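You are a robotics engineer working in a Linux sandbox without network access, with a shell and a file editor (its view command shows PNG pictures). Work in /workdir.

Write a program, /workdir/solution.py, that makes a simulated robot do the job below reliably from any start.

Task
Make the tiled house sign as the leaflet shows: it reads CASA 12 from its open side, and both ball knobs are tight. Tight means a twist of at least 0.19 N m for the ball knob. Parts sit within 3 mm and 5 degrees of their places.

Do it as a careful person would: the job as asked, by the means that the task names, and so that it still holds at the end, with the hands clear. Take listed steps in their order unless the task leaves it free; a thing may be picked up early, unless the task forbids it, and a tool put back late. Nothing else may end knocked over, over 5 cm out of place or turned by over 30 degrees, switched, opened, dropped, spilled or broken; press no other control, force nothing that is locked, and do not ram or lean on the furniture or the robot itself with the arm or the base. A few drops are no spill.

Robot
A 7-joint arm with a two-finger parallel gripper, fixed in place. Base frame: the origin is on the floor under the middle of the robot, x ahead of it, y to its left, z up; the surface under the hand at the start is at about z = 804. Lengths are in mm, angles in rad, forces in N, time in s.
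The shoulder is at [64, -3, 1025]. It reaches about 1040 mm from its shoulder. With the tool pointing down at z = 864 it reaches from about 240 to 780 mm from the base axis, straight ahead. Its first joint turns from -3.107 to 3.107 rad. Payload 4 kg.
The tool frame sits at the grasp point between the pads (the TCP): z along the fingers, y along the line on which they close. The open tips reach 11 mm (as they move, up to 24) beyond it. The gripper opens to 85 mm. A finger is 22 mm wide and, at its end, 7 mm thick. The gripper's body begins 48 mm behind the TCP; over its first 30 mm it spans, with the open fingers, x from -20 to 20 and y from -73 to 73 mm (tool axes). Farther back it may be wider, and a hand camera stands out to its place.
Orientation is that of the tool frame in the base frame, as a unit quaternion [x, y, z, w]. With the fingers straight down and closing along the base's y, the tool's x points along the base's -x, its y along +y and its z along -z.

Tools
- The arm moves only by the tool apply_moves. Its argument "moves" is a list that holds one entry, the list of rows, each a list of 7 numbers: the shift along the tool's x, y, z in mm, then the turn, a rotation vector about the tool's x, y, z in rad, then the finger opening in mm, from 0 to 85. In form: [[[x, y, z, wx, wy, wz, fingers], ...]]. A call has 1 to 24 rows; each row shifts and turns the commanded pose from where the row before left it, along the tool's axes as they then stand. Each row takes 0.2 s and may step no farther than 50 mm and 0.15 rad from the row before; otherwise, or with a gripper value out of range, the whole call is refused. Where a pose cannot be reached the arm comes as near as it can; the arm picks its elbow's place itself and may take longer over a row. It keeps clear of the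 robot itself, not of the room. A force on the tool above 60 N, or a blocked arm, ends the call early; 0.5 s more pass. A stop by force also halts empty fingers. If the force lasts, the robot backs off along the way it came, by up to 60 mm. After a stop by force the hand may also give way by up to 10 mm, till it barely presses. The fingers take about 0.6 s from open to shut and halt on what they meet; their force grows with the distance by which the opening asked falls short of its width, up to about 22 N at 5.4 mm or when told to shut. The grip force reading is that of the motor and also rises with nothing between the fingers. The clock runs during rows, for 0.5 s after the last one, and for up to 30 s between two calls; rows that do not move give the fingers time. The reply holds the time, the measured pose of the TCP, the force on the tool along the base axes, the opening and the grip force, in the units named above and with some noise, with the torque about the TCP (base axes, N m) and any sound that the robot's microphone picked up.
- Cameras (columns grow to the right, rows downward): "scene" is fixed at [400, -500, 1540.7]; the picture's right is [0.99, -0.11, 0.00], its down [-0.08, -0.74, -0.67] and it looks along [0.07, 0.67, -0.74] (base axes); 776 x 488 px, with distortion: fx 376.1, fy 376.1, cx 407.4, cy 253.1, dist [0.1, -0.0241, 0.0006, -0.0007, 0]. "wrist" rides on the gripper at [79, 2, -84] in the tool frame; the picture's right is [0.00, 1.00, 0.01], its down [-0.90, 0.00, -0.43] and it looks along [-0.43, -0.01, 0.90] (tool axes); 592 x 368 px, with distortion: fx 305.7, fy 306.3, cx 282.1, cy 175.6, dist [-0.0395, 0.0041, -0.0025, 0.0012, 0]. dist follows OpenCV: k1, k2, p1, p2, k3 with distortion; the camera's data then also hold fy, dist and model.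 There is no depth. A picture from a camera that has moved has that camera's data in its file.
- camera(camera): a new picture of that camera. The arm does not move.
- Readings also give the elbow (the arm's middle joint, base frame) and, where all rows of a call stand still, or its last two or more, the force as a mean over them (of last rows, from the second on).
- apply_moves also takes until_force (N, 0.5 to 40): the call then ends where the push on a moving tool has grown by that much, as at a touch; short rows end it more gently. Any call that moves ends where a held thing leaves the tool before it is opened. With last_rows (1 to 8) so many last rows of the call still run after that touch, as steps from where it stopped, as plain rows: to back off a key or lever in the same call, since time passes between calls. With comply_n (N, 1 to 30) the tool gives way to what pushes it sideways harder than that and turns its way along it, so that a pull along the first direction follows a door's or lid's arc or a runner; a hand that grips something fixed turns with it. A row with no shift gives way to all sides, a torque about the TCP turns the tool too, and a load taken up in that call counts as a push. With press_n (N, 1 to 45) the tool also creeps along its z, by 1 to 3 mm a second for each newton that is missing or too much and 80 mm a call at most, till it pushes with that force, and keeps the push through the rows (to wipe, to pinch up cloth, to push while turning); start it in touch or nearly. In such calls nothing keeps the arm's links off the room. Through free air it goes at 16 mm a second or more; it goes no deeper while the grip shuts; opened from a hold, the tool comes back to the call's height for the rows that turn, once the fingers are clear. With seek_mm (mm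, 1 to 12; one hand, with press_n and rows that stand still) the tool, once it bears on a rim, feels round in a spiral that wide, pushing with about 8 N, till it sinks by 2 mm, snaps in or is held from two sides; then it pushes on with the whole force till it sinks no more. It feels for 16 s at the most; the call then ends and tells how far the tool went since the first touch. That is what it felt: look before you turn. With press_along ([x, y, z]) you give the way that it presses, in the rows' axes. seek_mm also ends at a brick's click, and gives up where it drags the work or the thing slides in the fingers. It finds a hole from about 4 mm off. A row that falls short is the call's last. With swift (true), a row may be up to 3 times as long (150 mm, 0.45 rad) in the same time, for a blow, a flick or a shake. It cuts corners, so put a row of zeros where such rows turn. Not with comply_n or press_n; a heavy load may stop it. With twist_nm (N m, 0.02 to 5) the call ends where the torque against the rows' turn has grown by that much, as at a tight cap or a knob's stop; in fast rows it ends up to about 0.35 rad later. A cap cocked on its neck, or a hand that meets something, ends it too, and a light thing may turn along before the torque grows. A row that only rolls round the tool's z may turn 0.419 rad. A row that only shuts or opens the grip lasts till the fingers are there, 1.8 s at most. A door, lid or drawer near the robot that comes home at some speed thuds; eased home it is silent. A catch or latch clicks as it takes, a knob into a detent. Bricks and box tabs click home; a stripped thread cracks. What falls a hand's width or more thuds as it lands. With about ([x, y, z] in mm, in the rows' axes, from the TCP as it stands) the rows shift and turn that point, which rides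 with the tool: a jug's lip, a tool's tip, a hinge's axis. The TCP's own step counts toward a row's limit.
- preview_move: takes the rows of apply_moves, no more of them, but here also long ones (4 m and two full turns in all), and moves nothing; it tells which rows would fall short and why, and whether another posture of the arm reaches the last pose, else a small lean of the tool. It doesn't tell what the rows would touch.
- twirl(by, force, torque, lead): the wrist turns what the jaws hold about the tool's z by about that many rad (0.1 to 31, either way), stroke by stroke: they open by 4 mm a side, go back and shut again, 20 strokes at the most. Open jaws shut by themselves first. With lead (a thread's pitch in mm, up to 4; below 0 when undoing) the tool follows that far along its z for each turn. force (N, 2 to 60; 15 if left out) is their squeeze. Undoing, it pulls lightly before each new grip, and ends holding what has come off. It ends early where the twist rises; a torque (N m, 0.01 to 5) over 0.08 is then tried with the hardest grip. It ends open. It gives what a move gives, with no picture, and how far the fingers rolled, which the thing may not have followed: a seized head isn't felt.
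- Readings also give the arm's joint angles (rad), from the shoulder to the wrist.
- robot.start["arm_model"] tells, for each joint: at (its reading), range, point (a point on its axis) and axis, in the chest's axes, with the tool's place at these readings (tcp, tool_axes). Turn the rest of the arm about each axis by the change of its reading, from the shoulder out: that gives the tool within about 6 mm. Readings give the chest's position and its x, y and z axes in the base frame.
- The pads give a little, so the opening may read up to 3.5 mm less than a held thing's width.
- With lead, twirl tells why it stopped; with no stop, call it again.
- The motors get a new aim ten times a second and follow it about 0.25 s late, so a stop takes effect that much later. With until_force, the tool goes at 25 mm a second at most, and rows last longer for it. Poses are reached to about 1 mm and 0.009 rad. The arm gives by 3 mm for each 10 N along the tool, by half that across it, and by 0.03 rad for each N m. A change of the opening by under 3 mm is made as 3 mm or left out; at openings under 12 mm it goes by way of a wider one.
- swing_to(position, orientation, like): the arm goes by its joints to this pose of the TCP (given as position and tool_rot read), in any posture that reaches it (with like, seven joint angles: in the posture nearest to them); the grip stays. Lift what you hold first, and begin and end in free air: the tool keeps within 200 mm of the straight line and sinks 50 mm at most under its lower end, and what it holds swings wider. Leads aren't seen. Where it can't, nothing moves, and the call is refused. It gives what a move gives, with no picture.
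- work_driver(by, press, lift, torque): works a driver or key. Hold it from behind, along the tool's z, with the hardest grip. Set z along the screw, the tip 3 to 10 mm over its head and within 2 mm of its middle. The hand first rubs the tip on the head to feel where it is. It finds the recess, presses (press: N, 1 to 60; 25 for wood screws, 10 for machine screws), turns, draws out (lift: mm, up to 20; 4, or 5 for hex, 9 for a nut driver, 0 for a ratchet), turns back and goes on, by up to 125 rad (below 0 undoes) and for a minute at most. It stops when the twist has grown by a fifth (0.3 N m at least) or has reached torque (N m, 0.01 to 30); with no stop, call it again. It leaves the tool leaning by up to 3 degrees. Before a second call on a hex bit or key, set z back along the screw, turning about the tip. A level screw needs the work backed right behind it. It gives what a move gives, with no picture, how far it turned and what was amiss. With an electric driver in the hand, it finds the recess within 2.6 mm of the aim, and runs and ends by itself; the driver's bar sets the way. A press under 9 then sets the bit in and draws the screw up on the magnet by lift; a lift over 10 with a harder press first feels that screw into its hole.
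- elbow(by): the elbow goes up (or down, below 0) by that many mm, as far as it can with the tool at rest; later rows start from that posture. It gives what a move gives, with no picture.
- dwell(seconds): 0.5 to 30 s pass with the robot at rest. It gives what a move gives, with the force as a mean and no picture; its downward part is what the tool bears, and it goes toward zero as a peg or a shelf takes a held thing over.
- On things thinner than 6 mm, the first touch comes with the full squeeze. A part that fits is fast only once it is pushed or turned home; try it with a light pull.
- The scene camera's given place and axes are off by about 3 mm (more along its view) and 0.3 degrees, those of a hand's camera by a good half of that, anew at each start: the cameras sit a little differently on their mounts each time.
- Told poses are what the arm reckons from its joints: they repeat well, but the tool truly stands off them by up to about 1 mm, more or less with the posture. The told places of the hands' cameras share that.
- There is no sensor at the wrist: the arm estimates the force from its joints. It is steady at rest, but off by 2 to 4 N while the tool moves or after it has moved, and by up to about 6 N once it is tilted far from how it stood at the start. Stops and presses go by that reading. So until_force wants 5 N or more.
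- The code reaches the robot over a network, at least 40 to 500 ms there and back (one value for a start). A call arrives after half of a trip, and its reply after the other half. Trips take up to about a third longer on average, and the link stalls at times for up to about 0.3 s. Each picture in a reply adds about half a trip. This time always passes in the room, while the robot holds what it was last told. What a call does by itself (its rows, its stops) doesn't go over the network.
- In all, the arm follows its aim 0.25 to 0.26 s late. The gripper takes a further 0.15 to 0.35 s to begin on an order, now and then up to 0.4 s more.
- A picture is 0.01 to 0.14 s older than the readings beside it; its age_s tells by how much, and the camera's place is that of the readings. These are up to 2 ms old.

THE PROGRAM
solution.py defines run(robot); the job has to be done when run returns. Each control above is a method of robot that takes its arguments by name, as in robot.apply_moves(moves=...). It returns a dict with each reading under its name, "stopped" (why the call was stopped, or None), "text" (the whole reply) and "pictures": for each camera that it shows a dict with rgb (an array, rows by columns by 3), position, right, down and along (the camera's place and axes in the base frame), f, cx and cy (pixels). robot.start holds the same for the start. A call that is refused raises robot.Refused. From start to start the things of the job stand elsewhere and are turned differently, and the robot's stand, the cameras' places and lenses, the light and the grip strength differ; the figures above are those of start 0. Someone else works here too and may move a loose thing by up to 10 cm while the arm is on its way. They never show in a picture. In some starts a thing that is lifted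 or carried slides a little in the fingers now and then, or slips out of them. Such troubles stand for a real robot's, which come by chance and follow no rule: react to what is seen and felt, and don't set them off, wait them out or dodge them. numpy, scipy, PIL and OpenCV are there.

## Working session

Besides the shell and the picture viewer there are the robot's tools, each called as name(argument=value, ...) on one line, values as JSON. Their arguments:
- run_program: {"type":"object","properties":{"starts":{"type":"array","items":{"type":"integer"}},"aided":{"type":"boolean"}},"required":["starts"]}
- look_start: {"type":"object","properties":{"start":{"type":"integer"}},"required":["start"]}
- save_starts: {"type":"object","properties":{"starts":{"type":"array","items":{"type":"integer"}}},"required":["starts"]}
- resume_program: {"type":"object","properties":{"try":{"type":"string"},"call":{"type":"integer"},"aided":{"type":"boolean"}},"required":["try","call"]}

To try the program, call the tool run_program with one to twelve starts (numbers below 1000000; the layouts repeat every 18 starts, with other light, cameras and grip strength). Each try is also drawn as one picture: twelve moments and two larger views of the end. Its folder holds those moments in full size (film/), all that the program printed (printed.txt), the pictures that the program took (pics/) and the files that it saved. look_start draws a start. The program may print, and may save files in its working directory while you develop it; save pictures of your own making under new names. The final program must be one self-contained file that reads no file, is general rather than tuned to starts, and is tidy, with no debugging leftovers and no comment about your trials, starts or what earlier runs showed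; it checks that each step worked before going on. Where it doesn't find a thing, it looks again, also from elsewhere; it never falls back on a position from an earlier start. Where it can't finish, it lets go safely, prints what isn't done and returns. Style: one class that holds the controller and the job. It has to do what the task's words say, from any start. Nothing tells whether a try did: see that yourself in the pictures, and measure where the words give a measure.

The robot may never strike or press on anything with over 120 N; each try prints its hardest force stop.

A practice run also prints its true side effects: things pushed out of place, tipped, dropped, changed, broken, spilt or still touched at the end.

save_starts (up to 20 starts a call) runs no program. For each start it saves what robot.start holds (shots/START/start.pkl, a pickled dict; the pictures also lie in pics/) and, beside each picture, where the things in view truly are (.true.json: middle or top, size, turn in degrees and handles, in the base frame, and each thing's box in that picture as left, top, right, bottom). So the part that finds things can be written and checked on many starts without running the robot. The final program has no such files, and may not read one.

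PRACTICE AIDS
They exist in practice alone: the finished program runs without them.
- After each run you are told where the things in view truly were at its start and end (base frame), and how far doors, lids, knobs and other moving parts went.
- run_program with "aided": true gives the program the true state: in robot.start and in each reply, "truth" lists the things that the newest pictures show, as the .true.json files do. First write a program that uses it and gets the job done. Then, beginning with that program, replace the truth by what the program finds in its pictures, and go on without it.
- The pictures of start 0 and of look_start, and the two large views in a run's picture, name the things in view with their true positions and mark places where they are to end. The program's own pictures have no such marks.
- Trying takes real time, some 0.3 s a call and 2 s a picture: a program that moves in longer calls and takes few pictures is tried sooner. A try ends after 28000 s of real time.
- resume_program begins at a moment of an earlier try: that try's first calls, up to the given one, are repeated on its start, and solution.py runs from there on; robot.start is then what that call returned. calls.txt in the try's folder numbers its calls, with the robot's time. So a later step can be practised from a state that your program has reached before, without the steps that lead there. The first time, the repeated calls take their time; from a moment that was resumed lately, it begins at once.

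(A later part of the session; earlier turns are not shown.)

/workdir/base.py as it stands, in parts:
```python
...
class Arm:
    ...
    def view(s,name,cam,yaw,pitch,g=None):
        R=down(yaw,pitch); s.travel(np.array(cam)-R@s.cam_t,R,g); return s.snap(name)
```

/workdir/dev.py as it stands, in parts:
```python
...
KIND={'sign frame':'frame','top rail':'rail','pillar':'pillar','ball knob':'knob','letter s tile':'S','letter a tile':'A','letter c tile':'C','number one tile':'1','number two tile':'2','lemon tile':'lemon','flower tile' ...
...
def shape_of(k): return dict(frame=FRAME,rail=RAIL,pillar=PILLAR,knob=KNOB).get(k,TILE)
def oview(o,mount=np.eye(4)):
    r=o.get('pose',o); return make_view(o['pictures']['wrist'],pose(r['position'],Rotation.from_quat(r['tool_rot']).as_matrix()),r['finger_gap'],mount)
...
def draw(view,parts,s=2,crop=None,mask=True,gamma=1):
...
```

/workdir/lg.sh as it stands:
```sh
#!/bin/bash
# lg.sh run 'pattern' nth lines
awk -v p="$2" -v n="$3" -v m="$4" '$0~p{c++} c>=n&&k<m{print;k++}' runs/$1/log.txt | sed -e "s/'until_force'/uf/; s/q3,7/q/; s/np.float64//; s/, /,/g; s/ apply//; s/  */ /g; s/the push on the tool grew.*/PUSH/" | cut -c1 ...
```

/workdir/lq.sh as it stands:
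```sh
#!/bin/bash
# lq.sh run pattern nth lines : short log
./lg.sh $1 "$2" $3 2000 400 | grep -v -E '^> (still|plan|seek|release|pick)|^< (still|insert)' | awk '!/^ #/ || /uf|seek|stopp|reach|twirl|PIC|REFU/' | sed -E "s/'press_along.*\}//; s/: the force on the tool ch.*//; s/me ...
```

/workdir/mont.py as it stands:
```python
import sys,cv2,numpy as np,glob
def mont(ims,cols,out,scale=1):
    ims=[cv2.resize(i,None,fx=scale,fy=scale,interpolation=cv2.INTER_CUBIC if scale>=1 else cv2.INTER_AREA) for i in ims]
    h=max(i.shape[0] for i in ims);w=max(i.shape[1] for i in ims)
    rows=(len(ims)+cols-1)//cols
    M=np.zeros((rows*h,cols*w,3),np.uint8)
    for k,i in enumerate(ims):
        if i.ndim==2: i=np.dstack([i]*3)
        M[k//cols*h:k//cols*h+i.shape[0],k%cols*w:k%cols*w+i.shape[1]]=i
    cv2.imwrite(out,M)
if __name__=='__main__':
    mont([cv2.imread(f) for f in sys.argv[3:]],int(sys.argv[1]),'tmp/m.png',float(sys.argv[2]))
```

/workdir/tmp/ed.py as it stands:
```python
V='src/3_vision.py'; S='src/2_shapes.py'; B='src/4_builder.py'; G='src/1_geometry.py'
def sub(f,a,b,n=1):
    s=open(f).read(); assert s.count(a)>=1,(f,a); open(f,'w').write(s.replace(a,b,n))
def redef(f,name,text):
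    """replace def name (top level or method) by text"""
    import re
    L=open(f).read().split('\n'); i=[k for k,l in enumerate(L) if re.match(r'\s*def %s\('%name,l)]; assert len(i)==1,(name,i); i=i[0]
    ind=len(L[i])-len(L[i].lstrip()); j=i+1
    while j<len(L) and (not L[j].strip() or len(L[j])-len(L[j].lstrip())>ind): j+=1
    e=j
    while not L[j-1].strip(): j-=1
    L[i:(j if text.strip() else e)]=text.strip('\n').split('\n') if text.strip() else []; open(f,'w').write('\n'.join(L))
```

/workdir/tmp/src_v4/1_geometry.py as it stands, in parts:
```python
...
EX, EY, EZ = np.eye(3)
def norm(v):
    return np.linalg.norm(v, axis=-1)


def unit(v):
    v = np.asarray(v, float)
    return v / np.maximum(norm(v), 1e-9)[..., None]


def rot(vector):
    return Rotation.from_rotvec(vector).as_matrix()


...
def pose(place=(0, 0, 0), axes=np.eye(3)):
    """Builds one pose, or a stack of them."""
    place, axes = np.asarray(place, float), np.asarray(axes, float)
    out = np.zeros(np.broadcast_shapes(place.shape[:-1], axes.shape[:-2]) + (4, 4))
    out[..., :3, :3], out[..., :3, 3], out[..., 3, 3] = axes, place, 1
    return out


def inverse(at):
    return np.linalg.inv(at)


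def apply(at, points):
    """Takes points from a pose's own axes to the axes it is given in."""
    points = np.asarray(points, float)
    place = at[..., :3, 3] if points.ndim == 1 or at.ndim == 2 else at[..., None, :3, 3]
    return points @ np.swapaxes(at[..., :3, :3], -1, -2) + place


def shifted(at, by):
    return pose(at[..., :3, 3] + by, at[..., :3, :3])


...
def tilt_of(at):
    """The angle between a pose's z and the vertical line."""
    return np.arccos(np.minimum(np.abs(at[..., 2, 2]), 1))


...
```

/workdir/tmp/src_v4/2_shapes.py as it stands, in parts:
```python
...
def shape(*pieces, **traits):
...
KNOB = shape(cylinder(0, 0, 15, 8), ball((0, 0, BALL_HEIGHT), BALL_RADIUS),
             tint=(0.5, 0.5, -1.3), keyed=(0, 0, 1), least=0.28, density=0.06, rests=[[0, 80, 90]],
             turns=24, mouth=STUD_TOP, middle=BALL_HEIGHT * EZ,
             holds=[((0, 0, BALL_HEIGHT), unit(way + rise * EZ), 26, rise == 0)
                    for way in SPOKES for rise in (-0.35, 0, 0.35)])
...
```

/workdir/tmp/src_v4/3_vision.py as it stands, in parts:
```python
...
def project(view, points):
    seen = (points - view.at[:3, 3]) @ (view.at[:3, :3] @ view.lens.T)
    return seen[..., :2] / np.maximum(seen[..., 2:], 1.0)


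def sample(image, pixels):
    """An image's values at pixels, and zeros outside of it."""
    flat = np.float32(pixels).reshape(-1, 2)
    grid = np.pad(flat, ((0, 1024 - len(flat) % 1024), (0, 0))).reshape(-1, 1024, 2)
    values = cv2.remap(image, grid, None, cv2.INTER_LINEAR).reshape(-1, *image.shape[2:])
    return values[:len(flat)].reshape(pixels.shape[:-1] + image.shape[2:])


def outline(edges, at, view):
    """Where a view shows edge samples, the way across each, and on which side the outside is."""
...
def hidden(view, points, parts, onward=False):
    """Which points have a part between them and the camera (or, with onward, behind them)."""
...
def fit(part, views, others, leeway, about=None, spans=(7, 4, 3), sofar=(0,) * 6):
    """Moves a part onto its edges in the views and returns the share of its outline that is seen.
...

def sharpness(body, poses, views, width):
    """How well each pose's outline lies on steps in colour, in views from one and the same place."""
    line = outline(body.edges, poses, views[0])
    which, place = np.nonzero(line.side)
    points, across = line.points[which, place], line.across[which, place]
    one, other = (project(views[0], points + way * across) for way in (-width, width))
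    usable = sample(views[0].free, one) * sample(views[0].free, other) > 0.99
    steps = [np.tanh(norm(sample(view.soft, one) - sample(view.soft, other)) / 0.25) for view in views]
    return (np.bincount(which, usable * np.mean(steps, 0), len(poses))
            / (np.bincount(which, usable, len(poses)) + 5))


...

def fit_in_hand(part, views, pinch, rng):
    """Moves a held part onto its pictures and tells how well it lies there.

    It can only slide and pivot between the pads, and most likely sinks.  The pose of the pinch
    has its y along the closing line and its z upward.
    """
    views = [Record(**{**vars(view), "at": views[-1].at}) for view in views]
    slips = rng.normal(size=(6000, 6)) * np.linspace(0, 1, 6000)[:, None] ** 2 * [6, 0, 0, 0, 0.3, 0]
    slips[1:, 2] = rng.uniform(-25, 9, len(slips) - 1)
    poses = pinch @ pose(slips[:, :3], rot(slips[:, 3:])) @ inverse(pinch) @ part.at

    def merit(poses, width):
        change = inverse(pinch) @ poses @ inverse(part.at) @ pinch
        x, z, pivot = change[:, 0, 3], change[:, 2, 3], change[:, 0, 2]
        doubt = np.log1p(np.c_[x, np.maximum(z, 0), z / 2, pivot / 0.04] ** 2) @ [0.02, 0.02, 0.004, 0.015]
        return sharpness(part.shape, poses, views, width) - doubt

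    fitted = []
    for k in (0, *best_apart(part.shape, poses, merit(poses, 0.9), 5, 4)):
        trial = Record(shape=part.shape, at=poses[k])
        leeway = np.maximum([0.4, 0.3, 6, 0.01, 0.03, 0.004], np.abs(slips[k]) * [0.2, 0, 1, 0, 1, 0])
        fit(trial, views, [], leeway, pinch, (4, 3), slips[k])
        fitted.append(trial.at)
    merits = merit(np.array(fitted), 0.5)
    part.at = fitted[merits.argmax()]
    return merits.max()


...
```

```bash
cd /workdir && grep -H -B1 '^    hand' runs/022_*/log.txt | grep -v '^--' | paste - - | sed -E 's/runs.022_start//g; s/.log.txt.//g; s/ +/ /g' | awk -F'foot' '{split($2,a,/[][ ]+/); if (a[2]^2>4 || a[4]^2>6) print}' | cut -c1-150; ./lq.sh 022_start3 '> insert flower' 1 22 150
```

```text
1 #101 PIC 23	1 hand C 0.70 [ 0.05 0.05 -2.95] [ -2. -17.1 -2.6] foot [ 1.2 -0.09 -2.94]
1 #276 PIC 53	1 hand 2 0.67 [ 0.28 0.21 -1.27] [ -4.5 -94.3 -0.7] foot [ 6.59 -0.1 -0.96]
13 #163 PIC 43	13 hand C 0.61 [ 0.14 0.3 -18.28] [-5.1 -9.4 -2.8] foot [ 0.77 -0.04 -18.28]
13 #193 PIC 48	13 hand A 0.76 [-0.16 -0.19 -2.98] [-0.5 -0. -0.1] foot [-0.16 -0.22 -2.98]
13 #282 PIC 63	13 hand flower 0.73 [ 0.03 0.19 -6.84] [ 1. -55.9 -2. ] foot [ 3.77 0.26 -6.73]
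13 #411 PIC 86	13 hand pillar 0.57 [ 0.06 0.05 -10.5 ] [ 5.4 -33.3 -0. ] foot [ 2.13 0.39 -10.47]
2 #73 PIC 18	2 hand lemon 0.55 [ 0.2 -0.2 -5. ] [-0.4 9.2 0.8] foot [-0.42 -0.23 -5. ]
2 #132 PIC 28	2 hand A 0.61 [ 0.06 -0.1 -4.07] [-1.7 10.1 -0.4] foot [-0.61 -0.21 -4.06]
2 #160 PIC 33	2 hand S 0.70 [-0.04 -0.22 -7.85] [ 4.5 -46.6 1. ] foot [ 3.08 0.08 -7.78]
2 #189 PIC 38	2 hand A 0.67 [ -0.15 -0.08 -10.3 ] [ 4.3 -36.8 0.3] foot [ 2.32 0.2 -10.25]
2 #228 PIC 46	2 hand flower 0.68 [ 0.48 -0.28 -9.12] [-4.3 10.6 2.1] foot [-0.23 -0.56 -9.12]
2 #316 PIC 61	2 hand lemon 0.61 [ 0.26 -0.11 -5.73] [ 2.1 -13.5 0.3] foot [ 1.16 0.03 -5.72]
2 #344 PIC 66	2 hand pillar 0.67 [ 0.05 0.05 -6.06] [ 4.3 -36.8 -0.1] foot [ 2.32 0.31 -6.01]
2 #384 PIC 74	2 hand pillar 0.65 [ 0.06 -0.26 -5.65] [ -5.2 -46.2 0.1] foot [ 2.92 -0.58 -5.57]
3 #131 PIC 28	3 hand A 0.73 [-0.06 0.32 -3.84] [ 6. -27.4 -1.1] foot [ 1.78 0.72 -3.82]
3 #218 PIC 43	3 hand flower 0.76 [-0.05 0.34 -6.6 ] [ 0.4 -61.8 -1.7] foot [ 4.09 0.36 -6.48]
3 #242 PIC 48	3 hand flower 0.77 [-0.01 0.45 -6.72] [ 4.4 -50.8 -1.1] foot [ 3.4 0.75 -6.84]
3 #311 PIC 61	3 hand 2 0.75 [-0.06 0.31 -4.94] [ 3.6 -36. -1.2] foot [ 2.35 0.55 -4.89]
6 #134 PIC 38	6 hand lemon 0.76 [-0.08 0.41 -8.6 ] [ -0.1 -58.7 -1.2] foot [ 3.85 0.4 -8.5 ]
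6 #173 PIC 46	6 hand C 0.63 [-0.27 0.21 6.93] [ 0.5 4.4 -0.6] foot [-0.57 0.25 6.93]
6 #257 PIC 61	6 hand A 0.75 [ 0.04 0.11 -7.27] [ 0.6 -49.9 -0.3] foot [ 3.38 0.15 -7.18]
> insert flower call 211
p42 p43  hand flower 0.76 [-0.05 0.34 -6.6 ] [ 0.4 -61.8 -1.7] foot [ 4.09 0.36 -6.48]
 fit frame 0.84 [-0.49 0.29 -0.02] [-0. 0. -0.1]
 #220 357.8 5 {uf: 6.0} [536.9,96.4,940.3] F [0.4,-1.0,-0.6] gap 6.8 q 0.36 1.644
 #221 359.8 7 {uf: 6.0} [537.4,96.4,931.0] F [1.2,0.8,0.5] gap 6.8 q 0.356 1.646
 #222 361.1 9 {uf: 6.0} [537.0,96.2,926.9] F [1.3,-0.3,1.3] gap 6.8 q 0.351 1.646 stopped in row 3
 #223 362.4 24 {uf: 6.0} [537.1,95.9,926.9] F [1.2,-0.5,1.7] gap 6.8 q 0.349 1.646 stopped in row 4
 #224 371.3 2 {'press_n': 4.0,'seek_mm': 3.0, [536.0,95.2,925.7] F [0.2,0.0,-0.6] gap 6.8 q 0.346 1.607  the tool went since the first touch: [-1.2,-0
 #225 387.5 2 {'press_n': 4.0,'seek_mm': 3.0, [536.7,96.4,926.0] F [0.7,-0.1,-0.8] gap 6.8 q 0.325 1.576  the tool went since the first touch: [0.6,1.
> find_frame_again call 226
p44 p45 p46  fit frame 0.76 [ 0.31 0.6 -0.09] [-0. -0. 0.4]
! insert RuntimeError('it did not go in')
> insert flower call 236
p47 p48  hand flower 0.77 [-0.01 0.45 -6.72] [ 4.4 -50.8 -1.1] foot [ 3.4 0.75 -6.84]
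 fit frame 0.80 [ 0.34 -0.26 -0.01] [ 0. 0. -0.9]
 #244 408.9 5 {uf: 6.0} [536.2,97.1,940.3] F [-0.3,1.3,-0.6] gap 6.8 q 0.346 1.621
 #245 410.8 6 {uf: 6.0} [536.3,97.3,931.3] F [0.8,1.1,-1.5] gap 6.8 q 0.342 1.623
 #246 412.1 9 {uf: 6.0} [536.0,96.9,926.8] F [0.5,-0.6,-0.5] gap 6.8 q 0.337 1.625 stopped in row 3
 #247 413.4 24 {uf: 6.0} [536.1,96.7,926.7] F [0.7,0.1,-0.2] gap 6.8 q 0.335 1.623 stopped in row 4
 #248 424.0 2 {'press_n': 4.0,'seek_mm': 3.0, [537.7,93.2,925.0] F [0.2,1.6,0.7] gap 6.8 q 0.309 1.635  the tool went since the first touch: [1.5,-3.5
 #249 436.2 2 {'press_n': 4.0,'seek_mm': 3.0, [538.5,93.9,906.8] F [0.8,2.6,-4.0] gap 7.1 q 0.29 1.618  the tool went since the first touch: [0.7,0.7,
> find_frame_again call 251
```

```bash
cd /workdir && cat tmp/h2.py; python3 tmp/h2.py 022_start3:43,48,28,61; ./lg.sh 022_start3 '> insert flower' 1 22 330 | grep -E '#21[5-9]|#22[0-6]'
```

```text
exec(open('/workdir/dev.py').read())
ims=[]
for a in sys.argv[1:]:
  run_,ks=a.split(':'); S=pickle.load(open('runs/%s/shots.pkl'%run_,'rb'))
  for k in map(int,ks.split(',')):
    o=S[k]; v=oview(o,o['mount']); p=[Record(kind=a,at=b,shape=shape_of(a)) for a,b,h in o['parts'] if h][0]
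    im=draw(v,[],3,gamma=.7,mask=False)
    for at,col,dx in((p.at,(255,0,0),-1),(o['hand'],(0,255,0),1)):
        l=outline(p.shape.edges,at,v)
        for uv in project(v,l.points[l.facing]):
            if (uv[0]-project(v,at[:3,3])[0])*dx>0: cv2.circle(im,tuple(np.int32(((uv+.5)*3-.5)*16)),14,col,-1,cv2.LINE_AA,4)
    t=[t for t in o['truth'] or [] if KIND.get(t['name'])==p.kind and norm(t['centre']-apply(p.at,p.shape.middle))<30]
    T=Rotation.from_quat(o['pose']['tool_rot']).as_matrix()
    if t: print(run_,k,'true-prior',(t[0]['centre']-apply(p.at,p.shape.middle))@T*[-1,1,-1],'true-fit',(t[0]['centre']-apply(o['hand'],p.shape.middle))@T*[-1,1,-1],t[0]['tilt'],t[0]['centre'])
    ims.append(im[330:1060,740:980].copy())
mont(ims,8,'tmp/m.png')
022_start3 43 true-prior [ 0.26  0.1  -0.49] true-fit [-0.93 -0.24  6.19] 0 [538.0, 96.0, 964.0]
022_start3 48 true-prior [-1.29 -0.72  6.22] true-fit [-1.4  -0.96  6.35] 4 [536.0, 97.0, 971.0]
022_start3 28 true-prior [ 0.    0.2  -0.61] true-fit [-0.76 -0.29  3.22] 0 [522.0, 212.0, 965.0]
022_start3 61 true-prior [0.35 0.1  0.94] true-fit [-1.05 -0.32  5.76] 0 [547.0, 18.0, 965.0]
 #215 PIC 42
 #216 353.5 2 [538.2,97.3,1004.1] F [-0.4,-0.1,-1.0] Mz 0.0 gap 6.8 q 0.298 1.538
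 #218 PIC 43
 #219 356.2 swing [537.1,96.8,962.4] F [-0.7,0.9,0.2] Mz 0.03 gap 6.8 q 0.372 1.639
 #220 357.8 5 {uf: 6.0} [536.9,96.4,940.3] F [0.4,-1.0,-0.6] Mz 0.01 gap 6.8 q 0.36 1.644
 #221 359.8 7 {uf: 6.0} [537.4,96.4,931.0] F [1.2,0.8,0.5] Mz -0.07 gap 6.8 q 0.356 1.646
 #222 361.1 9 {uf: 6.0} [537.0,96.2,926.9] F [1.3,-0.3,1.3] Mz -0.12 gap 6.8 q 0.351 1.646 stopped in row 3: the force on the tool changed by as much as was asked; the commanded pose now lies on the row's line,as far along as the tool got
 #223 362.4 24 {uf: 6.0} [537.1,95.9,926.9] F [1.2,-0.5,1.7] Mz -0.14 gap 6.8 q 0.349 1.646 stopped in row 4: the force on the tool changed by as much as was asked; the commanded pose now lies on the row's line,as far along as the tool got
 #224 371.3 2 {'press_n': 4.0,'seek_mm': 3.0,'press_along': [0.025408595384275236,0.001602668312686387,0.9996758648356363]} [536.0,95.2,925.7] F [0.2,0.0,-0.6] Mz -0.01 gap 6.8 q 0.346 1.607 mean force: [0.48,1.06,3.28] the tool went since the first touch: [-1.2,-0.7,-1.1] stopped in row 2: it sank and bears again,or is held fro
 #225 387.5 2 {'press_n': 4.0,'seek_mm': 3.0,'press_along': [0.04414403337841499,-0.004640111474629831,0.9990144011387366]} [536.7,96.4,926.0] F [0.7,-0.1,-0.8] Mz -0.13 gap 6.8 q 0.325 1.576 mean force: [0.42,0.15,2.75] the tool went since the first touch: [0.6,1.4,0.2] stopped in row 2: it sank and bears again,or is held from 
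 #226 389.9 8 [536.4,96.7,964.7] F [-0.2,0.7,-2.4] Mz -0.03 gap 6.8 q 0.323 1.564
```

View /workdir/tmp/m.png

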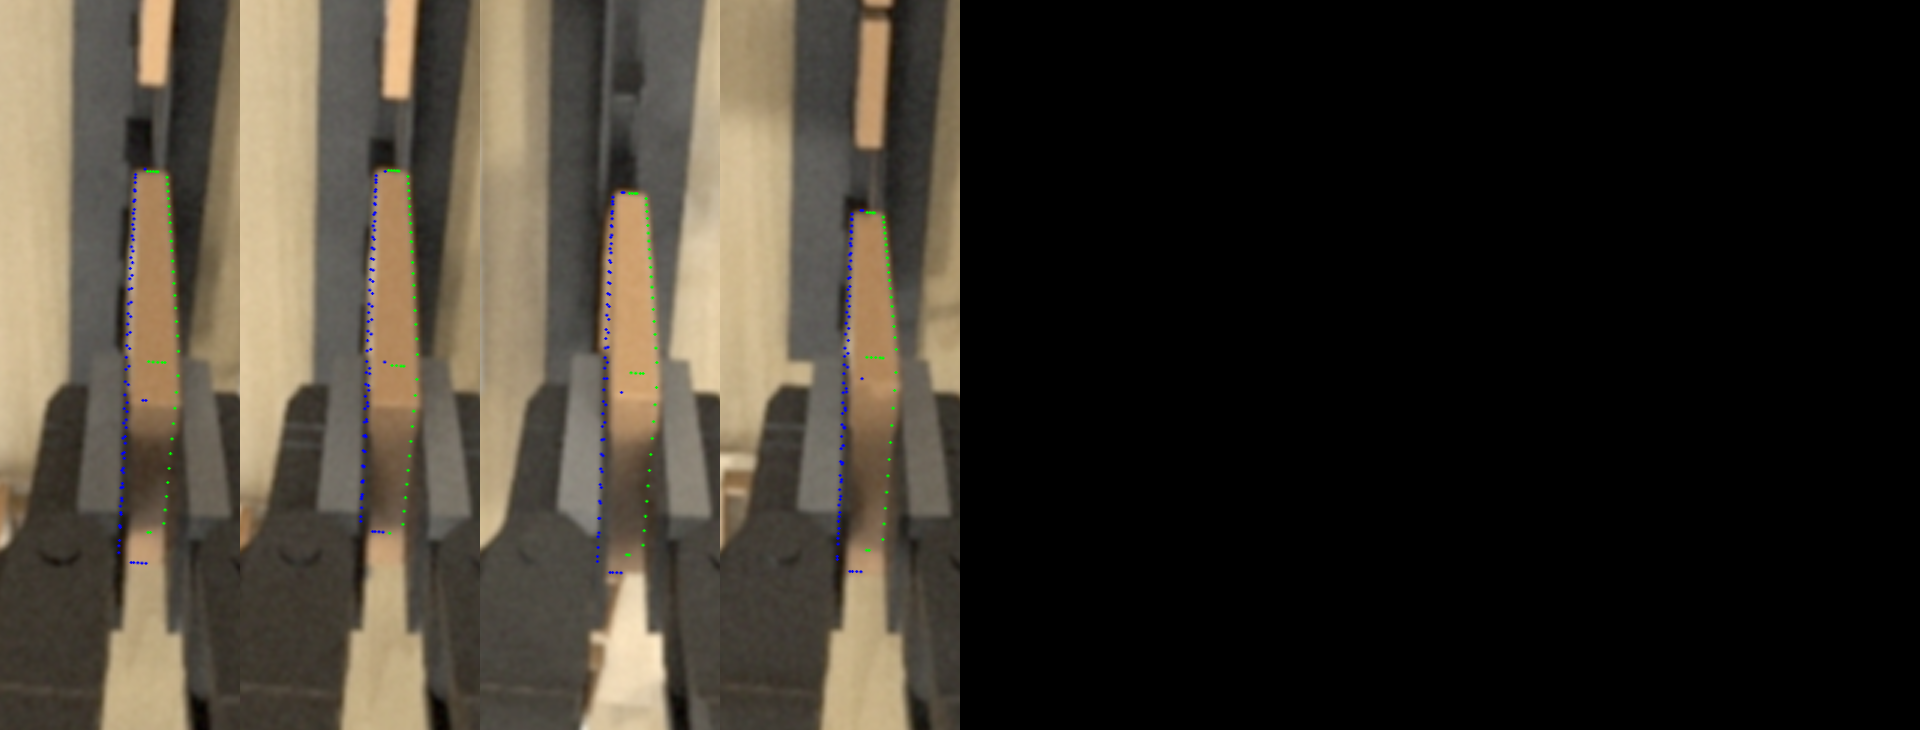

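```bash
cd /workdir && ls tmp/*.py | tr '\n' ' '; cat > tmp/hset.py <<'E'
# collect in-hand samples (pairs of views + truth) -> tmp/hand/*.pkl
exec(open('/workdir/dev.py').read())
os.makedirs('tmp/hand',exist_ok=True)
for r in sorted(glob.glob('runs/'+sys.argv[1])):
    if not os.path.exists(r+'/shots.pkl'): continue
    S=pickle.load(open(r+'/shots.pkl','rb')); first=None
    for k,o in enumerate(S):
        if not o['held']: first=None; continue
        tool=pose(o['pose']['position'],Rotation.from_quat(o['pose']['tool_rot']).as_matrix())
        kind,at=[(a,b) for a,b,h in o['parts'] if h][0]
        if first is None: first=inverse(tool)@at
        if 'hand' not in o or not S[k-1]['held']: continue
        t=[t for t in o['truth'] or [] if KIND.get(t['name'],'frame')!='frame' and shape_of(KIND[t['name']]) is shape_of(kind) and norm(t['centre']-apply(at,shape_of(kind).middle))<30]
        if t: pickle.dump(dict(shots=S[k-1:k+1],kind=kind,prior=tool@first,tool=tool,t=t[0]),open('tmp/hand/%s_%03d.pkl'%(r[5:],k),'wb'))
E
python3 tmp/hset.py '022_*'; python3 tmp/hset.py '015_*'; ls tmp/hand | wc -l; cat > tmp/htest.py <<'E'
exec(open('/workdir/dev.py').read())
def load(f):
    d=pickle.load(open(f,'rb')); S=shape_of(d['kind']); w={'pillar':18,'rail':20,'knob':26}.get(d['kind'],7)
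    d['views']=[oview(dict(o,pose=dict(o['pose'],finger_gap=w)),o['mount']) for o in d['shots']]; tool=d['tool']; c=tool[:3,1]; l=unit(np.cross(c,EZ))
    d['pinch']=pose(apply(tool,d['shots'][1]['pinch']),np.column_stack([l,c,np.cross(l,c)])); d['shape']=S
    d['mid']=S.middle if S is not KNOB else 19.25*EZ
    d['err']=lambda at:(d['t']['centre']-apply(at,d['mid']))@d['pinch'][:3,:3]
    return Record(**d)
if __name__=='__main__':
  E=[]
  for f in sorted(glob.glob('tmp/hand/*.pkl')):
    d=load(f); p=Record(shape=d.shape,at=d.prior,kind=d.kind); m=fit_in_hand(p,d.views,d.pinch,np.random.default_rng(0))
    e=d.err(p.at); tl=np.degrees(tilt_of(p.at)); E.append([*e,tl-d.t['tilt']])
    if abs(e[2])>2.2 or abs(tl-d.t['tilt'])>1.7 or abs(d.err(d.prior)[2])>2.5 and 'all' in sys.argv: print(f[9:-4],d.kind,'%.2f'%m,'true-prior',d.err(d.prior).round(1),'true-fit',e.round(1),'tilt',d.t['tilt'],'%.1f'%tl)
  print(len(E),np.mean(E,0),np.std(E,0))
E
python3 tmp/htest.py all
```

```text
tmp/a1.py tmp/a2.py tmp/a3.py tmp/b1.py tmp/b2.py tmp/collect.py tmp/ed.py tmp/geo.py tmp/h1.py tmp/h2.py tmp/mem.py tmp/mk.py tmp/mv.py tmp/plan.py tmp/show.py tmp/show2.py tmp/t1.py tmp/t2.py tmp/t3.py tmp/t4.py tmp/t5.py tmp/t6.py tmp/t7.py tmp/t8.py tmp/tr.py tmp/v.py tmp/x.py tmp/x1.py tmp/x2.py 97
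015_start0_077 pillar 0.75 true-prior [-0.2 -0.5  0.4] true-fit [-1.1 -0.5  8.2] tilt 1 2.8
015_start0_081 pillar 0.76 true-prior [-1.1  0.3 -1.5] true-fit [-1.9  0.   7.8] tilt 0 2.0
015_start7_025 C 0.76 true-prior [-0.6 -0.5 -5.2] true-fit [-1.3 -0.7 -0.4] tilt 3 2.6
022_start13_043 C 0.61 true-prior [  0.3   0.3 -18.6] true-fit [-0.2  0.1 -0.3] tilt 1 0.4
022_start13_048 A 0.76 true-prior [-0.2 -0.4 -3.3] true-fit [-0.  -0.2 -0.3] tilt 0 0.2
022_start13_058 A 0.74 true-prior [-0.3  0.5 -0.4] true-fit [ 0.   0.8 -2.3] tilt 0 0.6
022_start13_063 flower 0.73 true-prior [ 0.5  0.5 -0.2] true-fit [-1.2  0.3  6.5] tilt 0 3.3
022_start13_086 pillar 0.57 true-prior [-0.2 -0.1 -0.8] true-fit [-1.  -0.3  9.7] tilt 0 1.9
022_start1_023 C 0.70 true-prior [-0.1 -0.5 -2.5] true-fit [-0.7 -0.5  0.4] tilt 1 0.8
022_start1_033 S 0.71 true-prior [ 0.6 -0.3 -3. ] true-fit [ 0.5 -0.6 -0.7] tilt 0 0.6
022_start1_038 A 0.81 true-prior [ 0.5 -0.1 -2.4] true-fit [ 1.  -0.3 -3.4] tilt 0 0.9
022_start1_053 2 0.67 true-prior [ 3.1 -0.6  6.1] true-fit [ 0.  -0.7  7.3] tilt 0 5.5
022_start1_075 rail 0.73 true-prior [-0.3  0.7  1.6] true-fit [-0.3  0.4  4. ] tilt 1 1.3
022_start1_095 knob 0.72 true-prior [ 0.7 -0.1  0.3] true-fit [ 0.6 -0.3  0.4] tilt 3 0.6
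022_start2_018 lemon 0.55 true-prior [-0.2 -0.5 -5.7] true-fit [-0.1 -0.3 -0.7] tilt 0 0.6
022_start2_028 A 0.61 true-prior [-0.5 -0.2 -4.1] true-fit [-0.2 -0.1 -0.1] tilt 0 0.9
022_start2_033 S 0.70 true-prior [ 0.3  0.1 -1.1] true-fit [-1.   0.2  6.8] tilt 0 2.5
022_start2_038 A 0.67 true-prior [ 0.4  0.  -2.6] true-fit [-0.6 -0.   7.7] tilt 0 2.0
022_start2_046 flower 0.68 true-prior [  0.4   0.3 -10.2] true-fit [ 0.2  0.7 -1.1] tilt 1 0.6
022_start2_061 lemon 0.61 true-prior [ 0.1 -0.3 -6. ] true-fit [-0.5 -0.3 -0.3] tilt 1 0.8
022_start2_066 pillar 0.67 true-prior [ 0.7  0.3 -1.1] true-fit [-0.2  0.2  5.1] tilt 0 2.2
022_start2_074 pillar 0.66 true-prior [ 0.3  0.2 -0.6] true-fit [-0.9  0.6  5. ] tilt 1 2.8
022_start2_097 knob 0.72 true-prior [-0.8 -0.2 -0.9] true-fit [-0.7  0.3 -1.6] tilt 4 1.5
022_start2_109 knob 0.72 true-prior [ 0.4 -0.6 -1.6] true-fit [ 0.5 -0.5 -2.8] tilt 0 0.7
022_start3_028 A 0.73 true-prior [ 0.   0.2 -0.6] true-fit [-0.7 -0.3  3.2] tilt 0 1.7
022_start3_043 flower 0.76 true-prior [ 0.3  0.1 -0.5] true-fit [-1.5 -0.2  6.1] tilt 0 3.3
022_start3_048 flower 0.77 true-prior [-0.1 -0.4 -0.5] true-fit [-1.6 -1.   6.3] tilt 4 0.6
022_start3_061 2 0.75 true-prior [0.4 0.1 0.9] true-fit [-0.6 -0.3  5.8] tilt 0 2.1
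022_start5_078 rail 0.64 true-prior [-1.2 -1.1  0.3] true-fit [-1.4 -0.3 -0.6] tilt 3 1.0
022_start5_089 knob 0.59 true-prior [-0.5 -0.  -0.7] true-fit [-0.7 -0.2 -2.9] tilt 3 1.6
022_start5_101 knob 0.60 true-prior [-1.1  0.8 -0.9] true-fit [-1.2  0.7 -2.3] tilt 3 1.1
022_start6_038 lemon 0.76 true-prior [ 0.2 -0.  -0.3] true-fit [-1.5 -0.4  8.3] tilt 0 3.2
022_start6_046 C 0.63 true-prior [-1.9  0.   8.7] true-fit [-1.5 -0.2  1.8] tilt 1 0.0
022_start6_061 A 0.75 true-prior [ 0.4 -0.1 -0.2] true-fit [-1.1 -0.2  7. ] tilt 0 3.1
97 [-0.25 -0.07  0.84  0.33] [0.63 0.42 2.77 1.27]
```

```bash
cd /workdir && cat > tmp/hview.py <<'E'
__name__='x'; exec(open('/workdir/tmp/htest.py').read())
ims=[]
for n in sys.argv[1:]:
    d=load(glob.glob('tmp/hand/*t'+n+'.pkl')[0]); at=shifted(d.prior,d.err(d.prior)[2]*EZ)
    for v in d.views:
        im=draw(v,[],2,gamma=.7,mask=False); h=d.shape.half; r=h[0]
        for p in ([r,0,0],[r,0,2*h[2]],[-r,0,2*h[2]]):
            u=np.int32(project(v,apply(at,p))*2+.5); cv2.line(im,(u[0]-58,u[1]),(u[0]-40,u[1]),(0,255,0),1)
        ims.append(im[220:736,u[0]-58:u[0]+58].copy())
mont(ims,16,'tmp/m.png')
E
python3 tmp/hview.py 13_063 13_043 1_053 2_033 2_046 3_043 6_038 7_025 0_077 0_081 13_086 2_066 2_074 5_018 6_046 1_033
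```

```text
Traceback (most recent call last):
  File "/workdir/tmp/hview.py", line 10, in <module>
    mont(ims,16,'tmp/m.png')
    ~~~~^^^^^^^^^^^^^^^^^^^^
  File "/workdir/mont.py", line 3, in mont
    ims=[cv2.resize(i,None,fx=scale,fy=scale,interpolation=cv2.INTER_CUBIC if scale>=1 else cv2.INTER_AREA) for i in ims]
         ~~~~~~~~~~^^^^^^^^^^^^^^^^^^^^^^^^^^^^^^^^^^^^^^^^^^^^^^^^^^^^^^^^^^^^^^^^^^^^^^^^^^^^^^^^^^^^^^^^
cv2.error: OpenCV(4.12.0) /io/opencv/modules/imgproc/src/resize.cpp:4208: error: (-215:Assertion failed) !ssize.empty() in function 'resize'
```

View /workdir/tmp/m.png

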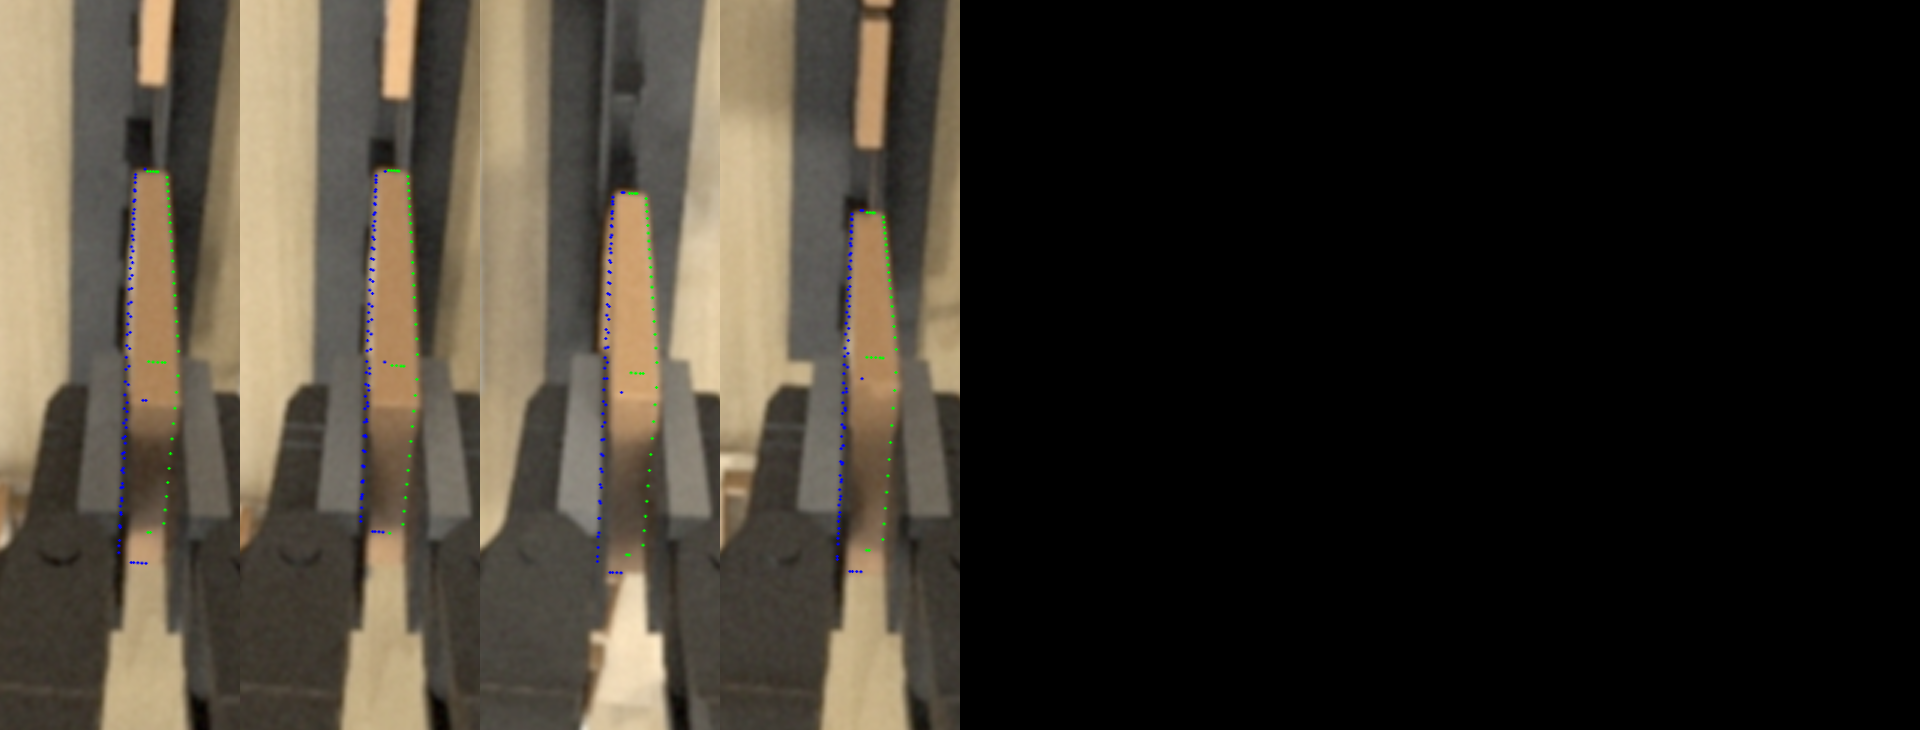

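```bash
cd /workdir && cat > tmp/hview.py <<'E'
__name__='x'; exec(open('/workdir/tmp/htest.py').read())
ims=[]
for n in sys.argv[1:]:
    d=load(glob.glob('tmp/hand/*t'+n+'.pkl')[0]); at=shifted(d.prior,d.err(d.prior)[2]*EZ); w=d.views[1]
    for v in d.views:
        im=draw(v,[],2,gamma=.7,mask=False); h=d.shape.half; r=h[0]*d.pinch[:3,0]*np.sign(d.pinch[:3,0]@d.tool[:3,0])
        for s,z in ((1,0),(1,2*h[2]),(-1,2*h[2])):
            u=np.int32(project(w,apply(at,z*EZ)+s*r)*2+.5); cv2.line(im,(u[0]-58,u[1]),(u[0]-40,u[1]),(0,255,0),1)
        ims.append(im[220:736,u[0]-58:u[0]+58].copy())
mont(ims,16,'tmp/m.png')
E
python3 tmp/hview.py 13_063 13_043 1_053 2_033 2_046 3_043 6_038 7_025 0_077 0_081 13_086 2_066 2_074 5_018 6_046 1_033
```

```text
(no output)
```

View /workdir/tmp/m.png

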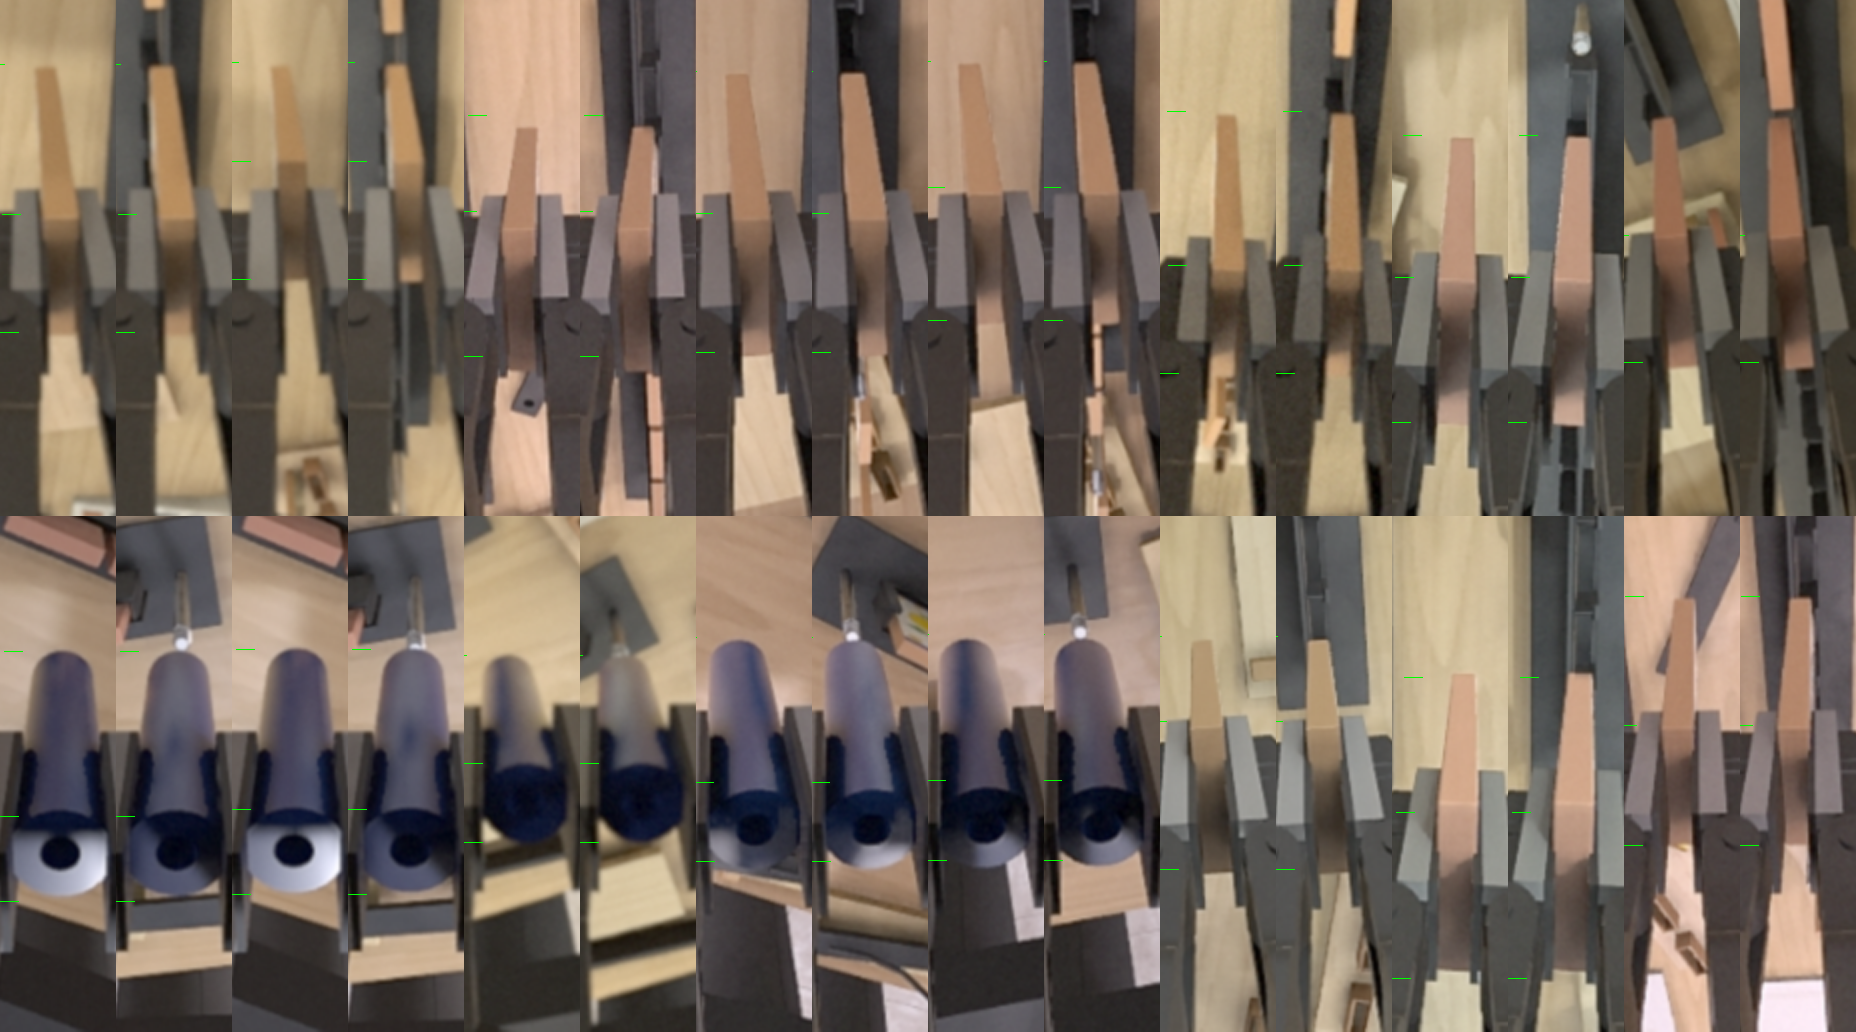

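```bash
cd /workdir && python3 - <<'E'
exec(open('tmp/ed.py').read())
redef(V,'sharpness','''
def crosswise_edges(view):
    """An image of how sharply the colour steps from row to row."""
    step = norm(np.gradient(ndimage.gaussian_filter1d(view.soft, 1.5, axis=1), axis=0))
    ridge = np.maximum(step - ndimage.gaussian_filter1d(step, 4, axis=0), 0)
    return view.free * ridge / (ndimage.maximum_filter1d(ridge, 7, axis=0) + 0.02)
''')
redef(V,'fit_in_hand','''
def fit_in_hand(part, views, pinch, rng):
    """Moves a held part onto its pictures.

    The pose of the pinch has its y along the closing line and its z upward.  The edges along that
    line tell how the part has sunk and pivoted between the pads; the others place it sideways.
    """
    views = [Record(**{**vars(view), "at": views[-1].at}) for view in views]
    line = outline(part.shape.edges, part.at, views[0])
    edges = part.shape.edges[line.facing & (np.abs(line.across @ pinch[:3, 1]) < 0.65)
                             & ~hidden(views[0], line.points, [part])]
    image = np.mean([crosswise_edges(view) for view in views], 0)
    slips = np.outer(np.r_[0, rng.uniform(-25, 9, 7999)], np.eye(6)[2])
    for spread in (6, 1.5, 0.5, 0.25):
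        noise = rng.normal(size=slips.shape) * [1, 0, 1, 0, 0.03, 0]
        slips += noise * spread * (np.arange(len(slips)) % 40 / 40)[:, None] ** 2
        poses = pinch @ pose(slips[:, :3], rot(slips[:, 3:])) @ inverse(pinch) @ part.at
        points = outline(edges, poses, views[0]).points
        x, z, pivot = slips[:, ::2].T
        doubt = np.log1p(np.c_[x, np.maximum(z, 0) / 2, z / 2, pivot / 0.03] ** 2) @ [0.06, 0.03, 0.02, 0.06]
        best = np.argsort(doubt - sample(image, project(views[0], points)).sum(1) / (len(edges) + 1))[:200]
        slips = np.repeat(slips[best], 40, axis=0)
    part.at = poses[best[0]]
    return fit(part, views, [], [0.02, 0.3, 0.02, 0.01, 0.0003, 0.004], pinch, (4, 3))
''')
E
time python3 tmp/htest.py all
```

```text
015_start7_025 C 0.83 true-prior [-0.6 -0.5 -5.2] true-fit [-1.9 -0.7  0.2] tilt 3 2.6
015_start7_072 rail 0.14 true-prior [4.1 1.6 0.1] true-fit [4.1 1.5 0.1] tilt 12 0.6
015_start7_073 rail 0.13 true-prior [4.7 1.5 1.8] true-fit [4.7 1.1 1.8] tilt 3 11.5
022_start13_043 C 0.70 true-prior [  0.3   0.3 -18.6] true-fit [-0.2  0.1 -0.1] tilt 1 0.2
022_start13_048 A 0.79 true-prior [-0.2 -0.4 -3.3] true-fit [ 0.8 -0.1 -3.7] tilt 0 0.0
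022_start13_058 A 0.84 true-prior [-0.3  0.5 -0.4] true-fit [-0.   0.8 -2.4] tilt 0 0.6
022_start1_023 C 0.78 true-prior [-0.1 -0.5 -2.5] true-fit [-0.4 -0.5  0.4] tilt 1 0.6
022_start1_033 S 0.75 true-prior [ 0.6 -0.3 -3. ] true-fit [ 0.2 -0.5 -0.4] tilt 0 0.5
022_start1_038 A 0.87 true-prior [ 0.5 -0.1 -2.4] true-fit [-1.  -0.1  2.3] tilt 0 0.6
022_start1_053 2 0.82 true-prior [ 3.1 -0.6  6.1] true-fit [-1.7 -0.5  1.4] tilt 0 0.5
022_start1_083 knob 0.69 true-prior [-0.9 -0.2 -0.2] true-fit [-0.7  0.  -0.6] tilt 2 0.2
022_start1_095 knob 0.51 true-prior [ 0.7 -0.1  0.3] true-fit [ 0.5 -0.2  0.5] tilt 3 0.6
022_start2_018 lemon 0.69 true-prior [-0.2 -0.5 -5.7] true-fit [-0.1 -0.3 -0.8] tilt 0 0.7
022_start2_028 A 0.71 true-prior [-0.5 -0.2 -4.1] true-fit [-0.2 -0.1  0. ] tilt 0 1.1
022_start2_038 A 0.83 true-prior [ 0.4  0.  -2.6] true-fit [-0.   0.   0.1] tilt 0 0.8
022_start2_046 flower 0.80 true-prior [  0.4   0.3 -10.2] true-fit [-0.1  0.7 -0.6] tilt 1 0.8
022_start2_061 lemon 0.80 true-prior [ 0.1 -0.3 -6. ] true-fit [-0.8 -0.3  0.1] tilt 1 0.7
022_start2_097 knob 0.55 true-prior [-0.8 -0.2 -0.9] true-fit [-0.8  0.  -2. ] tilt 4 0.7
022_start2_109 knob 0.64 true-prior [ 0.4 -0.6 -1.6] true-fit [ 0.2 -0.5 -2.6] tilt 0 0.1
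022_start3_094 knob 0.62 true-prior [ 1.3 -0.1  0.3] true-fit [ 1.3 -0.2  0.2] tilt 2 0.2
022_start3_099 knob 0.69 true-prior [-0.4  0.   0.1] true-fit [-0.5 -0.1 -1.4] tilt 2 0.3
022_start5_078 rail 0.73 true-prior [-1.2 -1.1  0.3] true-fit [-1.2 -0.3  0.3] tilt 3 1.2
022_start5_089 knob 0.69 true-prior [-0.5 -0.  -0.7] true-fit [-0.5 -0.4 -2.8] tilt 3 0.3
022_start5_101 knob 0.65 true-prior [-1.1  0.8 -0.9] true-fit [-1.   0.7 -1.2] tilt 3 0.1
022_start6_046 C 0.83 true-prior [-1.9  0.   8.7] true-fit [-1.4 -0.2  1.8] tilt 1 0.3
97 [-0.14 -0.06 -0.07 -0.07] [0.88 0.44 1.04 1.67]
real	0m15.816s
user	0m16.001s
sys	0m0.629s
```

```bash
cd /workdir && cat > tmp/hview.py <<'E'
__name__='x'; exec(open('/workdir/tmp/htest.py').read())
ims=[]
for n in sys.argv[1:]:
    d=load(glob.glob('tmp/hand/*t'+n+'.pkl')[0]); w=d.views[1]; p=Record(shape=d.shape,at=d.prior); fit_in_hand(p,d.views,d.pinch,np.random.default_rng(0))
    E=Record(rgb=np.repeat(np.mean([crosswise_edges(v) for v in d.views],0)[...,None]*255,3,2))
    for v in d.views+[E]:
        im=draw(v,[],2,gamma=.7 if v is not E else 1,mask=False); h=d.shape.half; r=h[0]*d.pinch[:3,0]*np.sign(d.pinch[:3,0]@d.tool[:3,0])
        for s,z in ((1,0),(1,2*h[2]),(-1,2*h[2])):
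          for at,o,c in ((d.prior,-58,(255,0,0)),(p.at,40,(0,255,0))):
            u=np.int32(project(w,apply(at,z*EZ+s*r@d.prior[:3,:3]))*2+.5); cv2.line(im,(u[0]+o,u[1]),(u[0]+o+18,u[1]),c,1)
        ims.append(im[220:736,u[0]-58:u[0]+58].copy())
mont(ims,15,'tmp/m.png')
E
python3 tmp/hview.py 13_048 13_058 1_038 5_089 2_109
```

```text
(no output)
```

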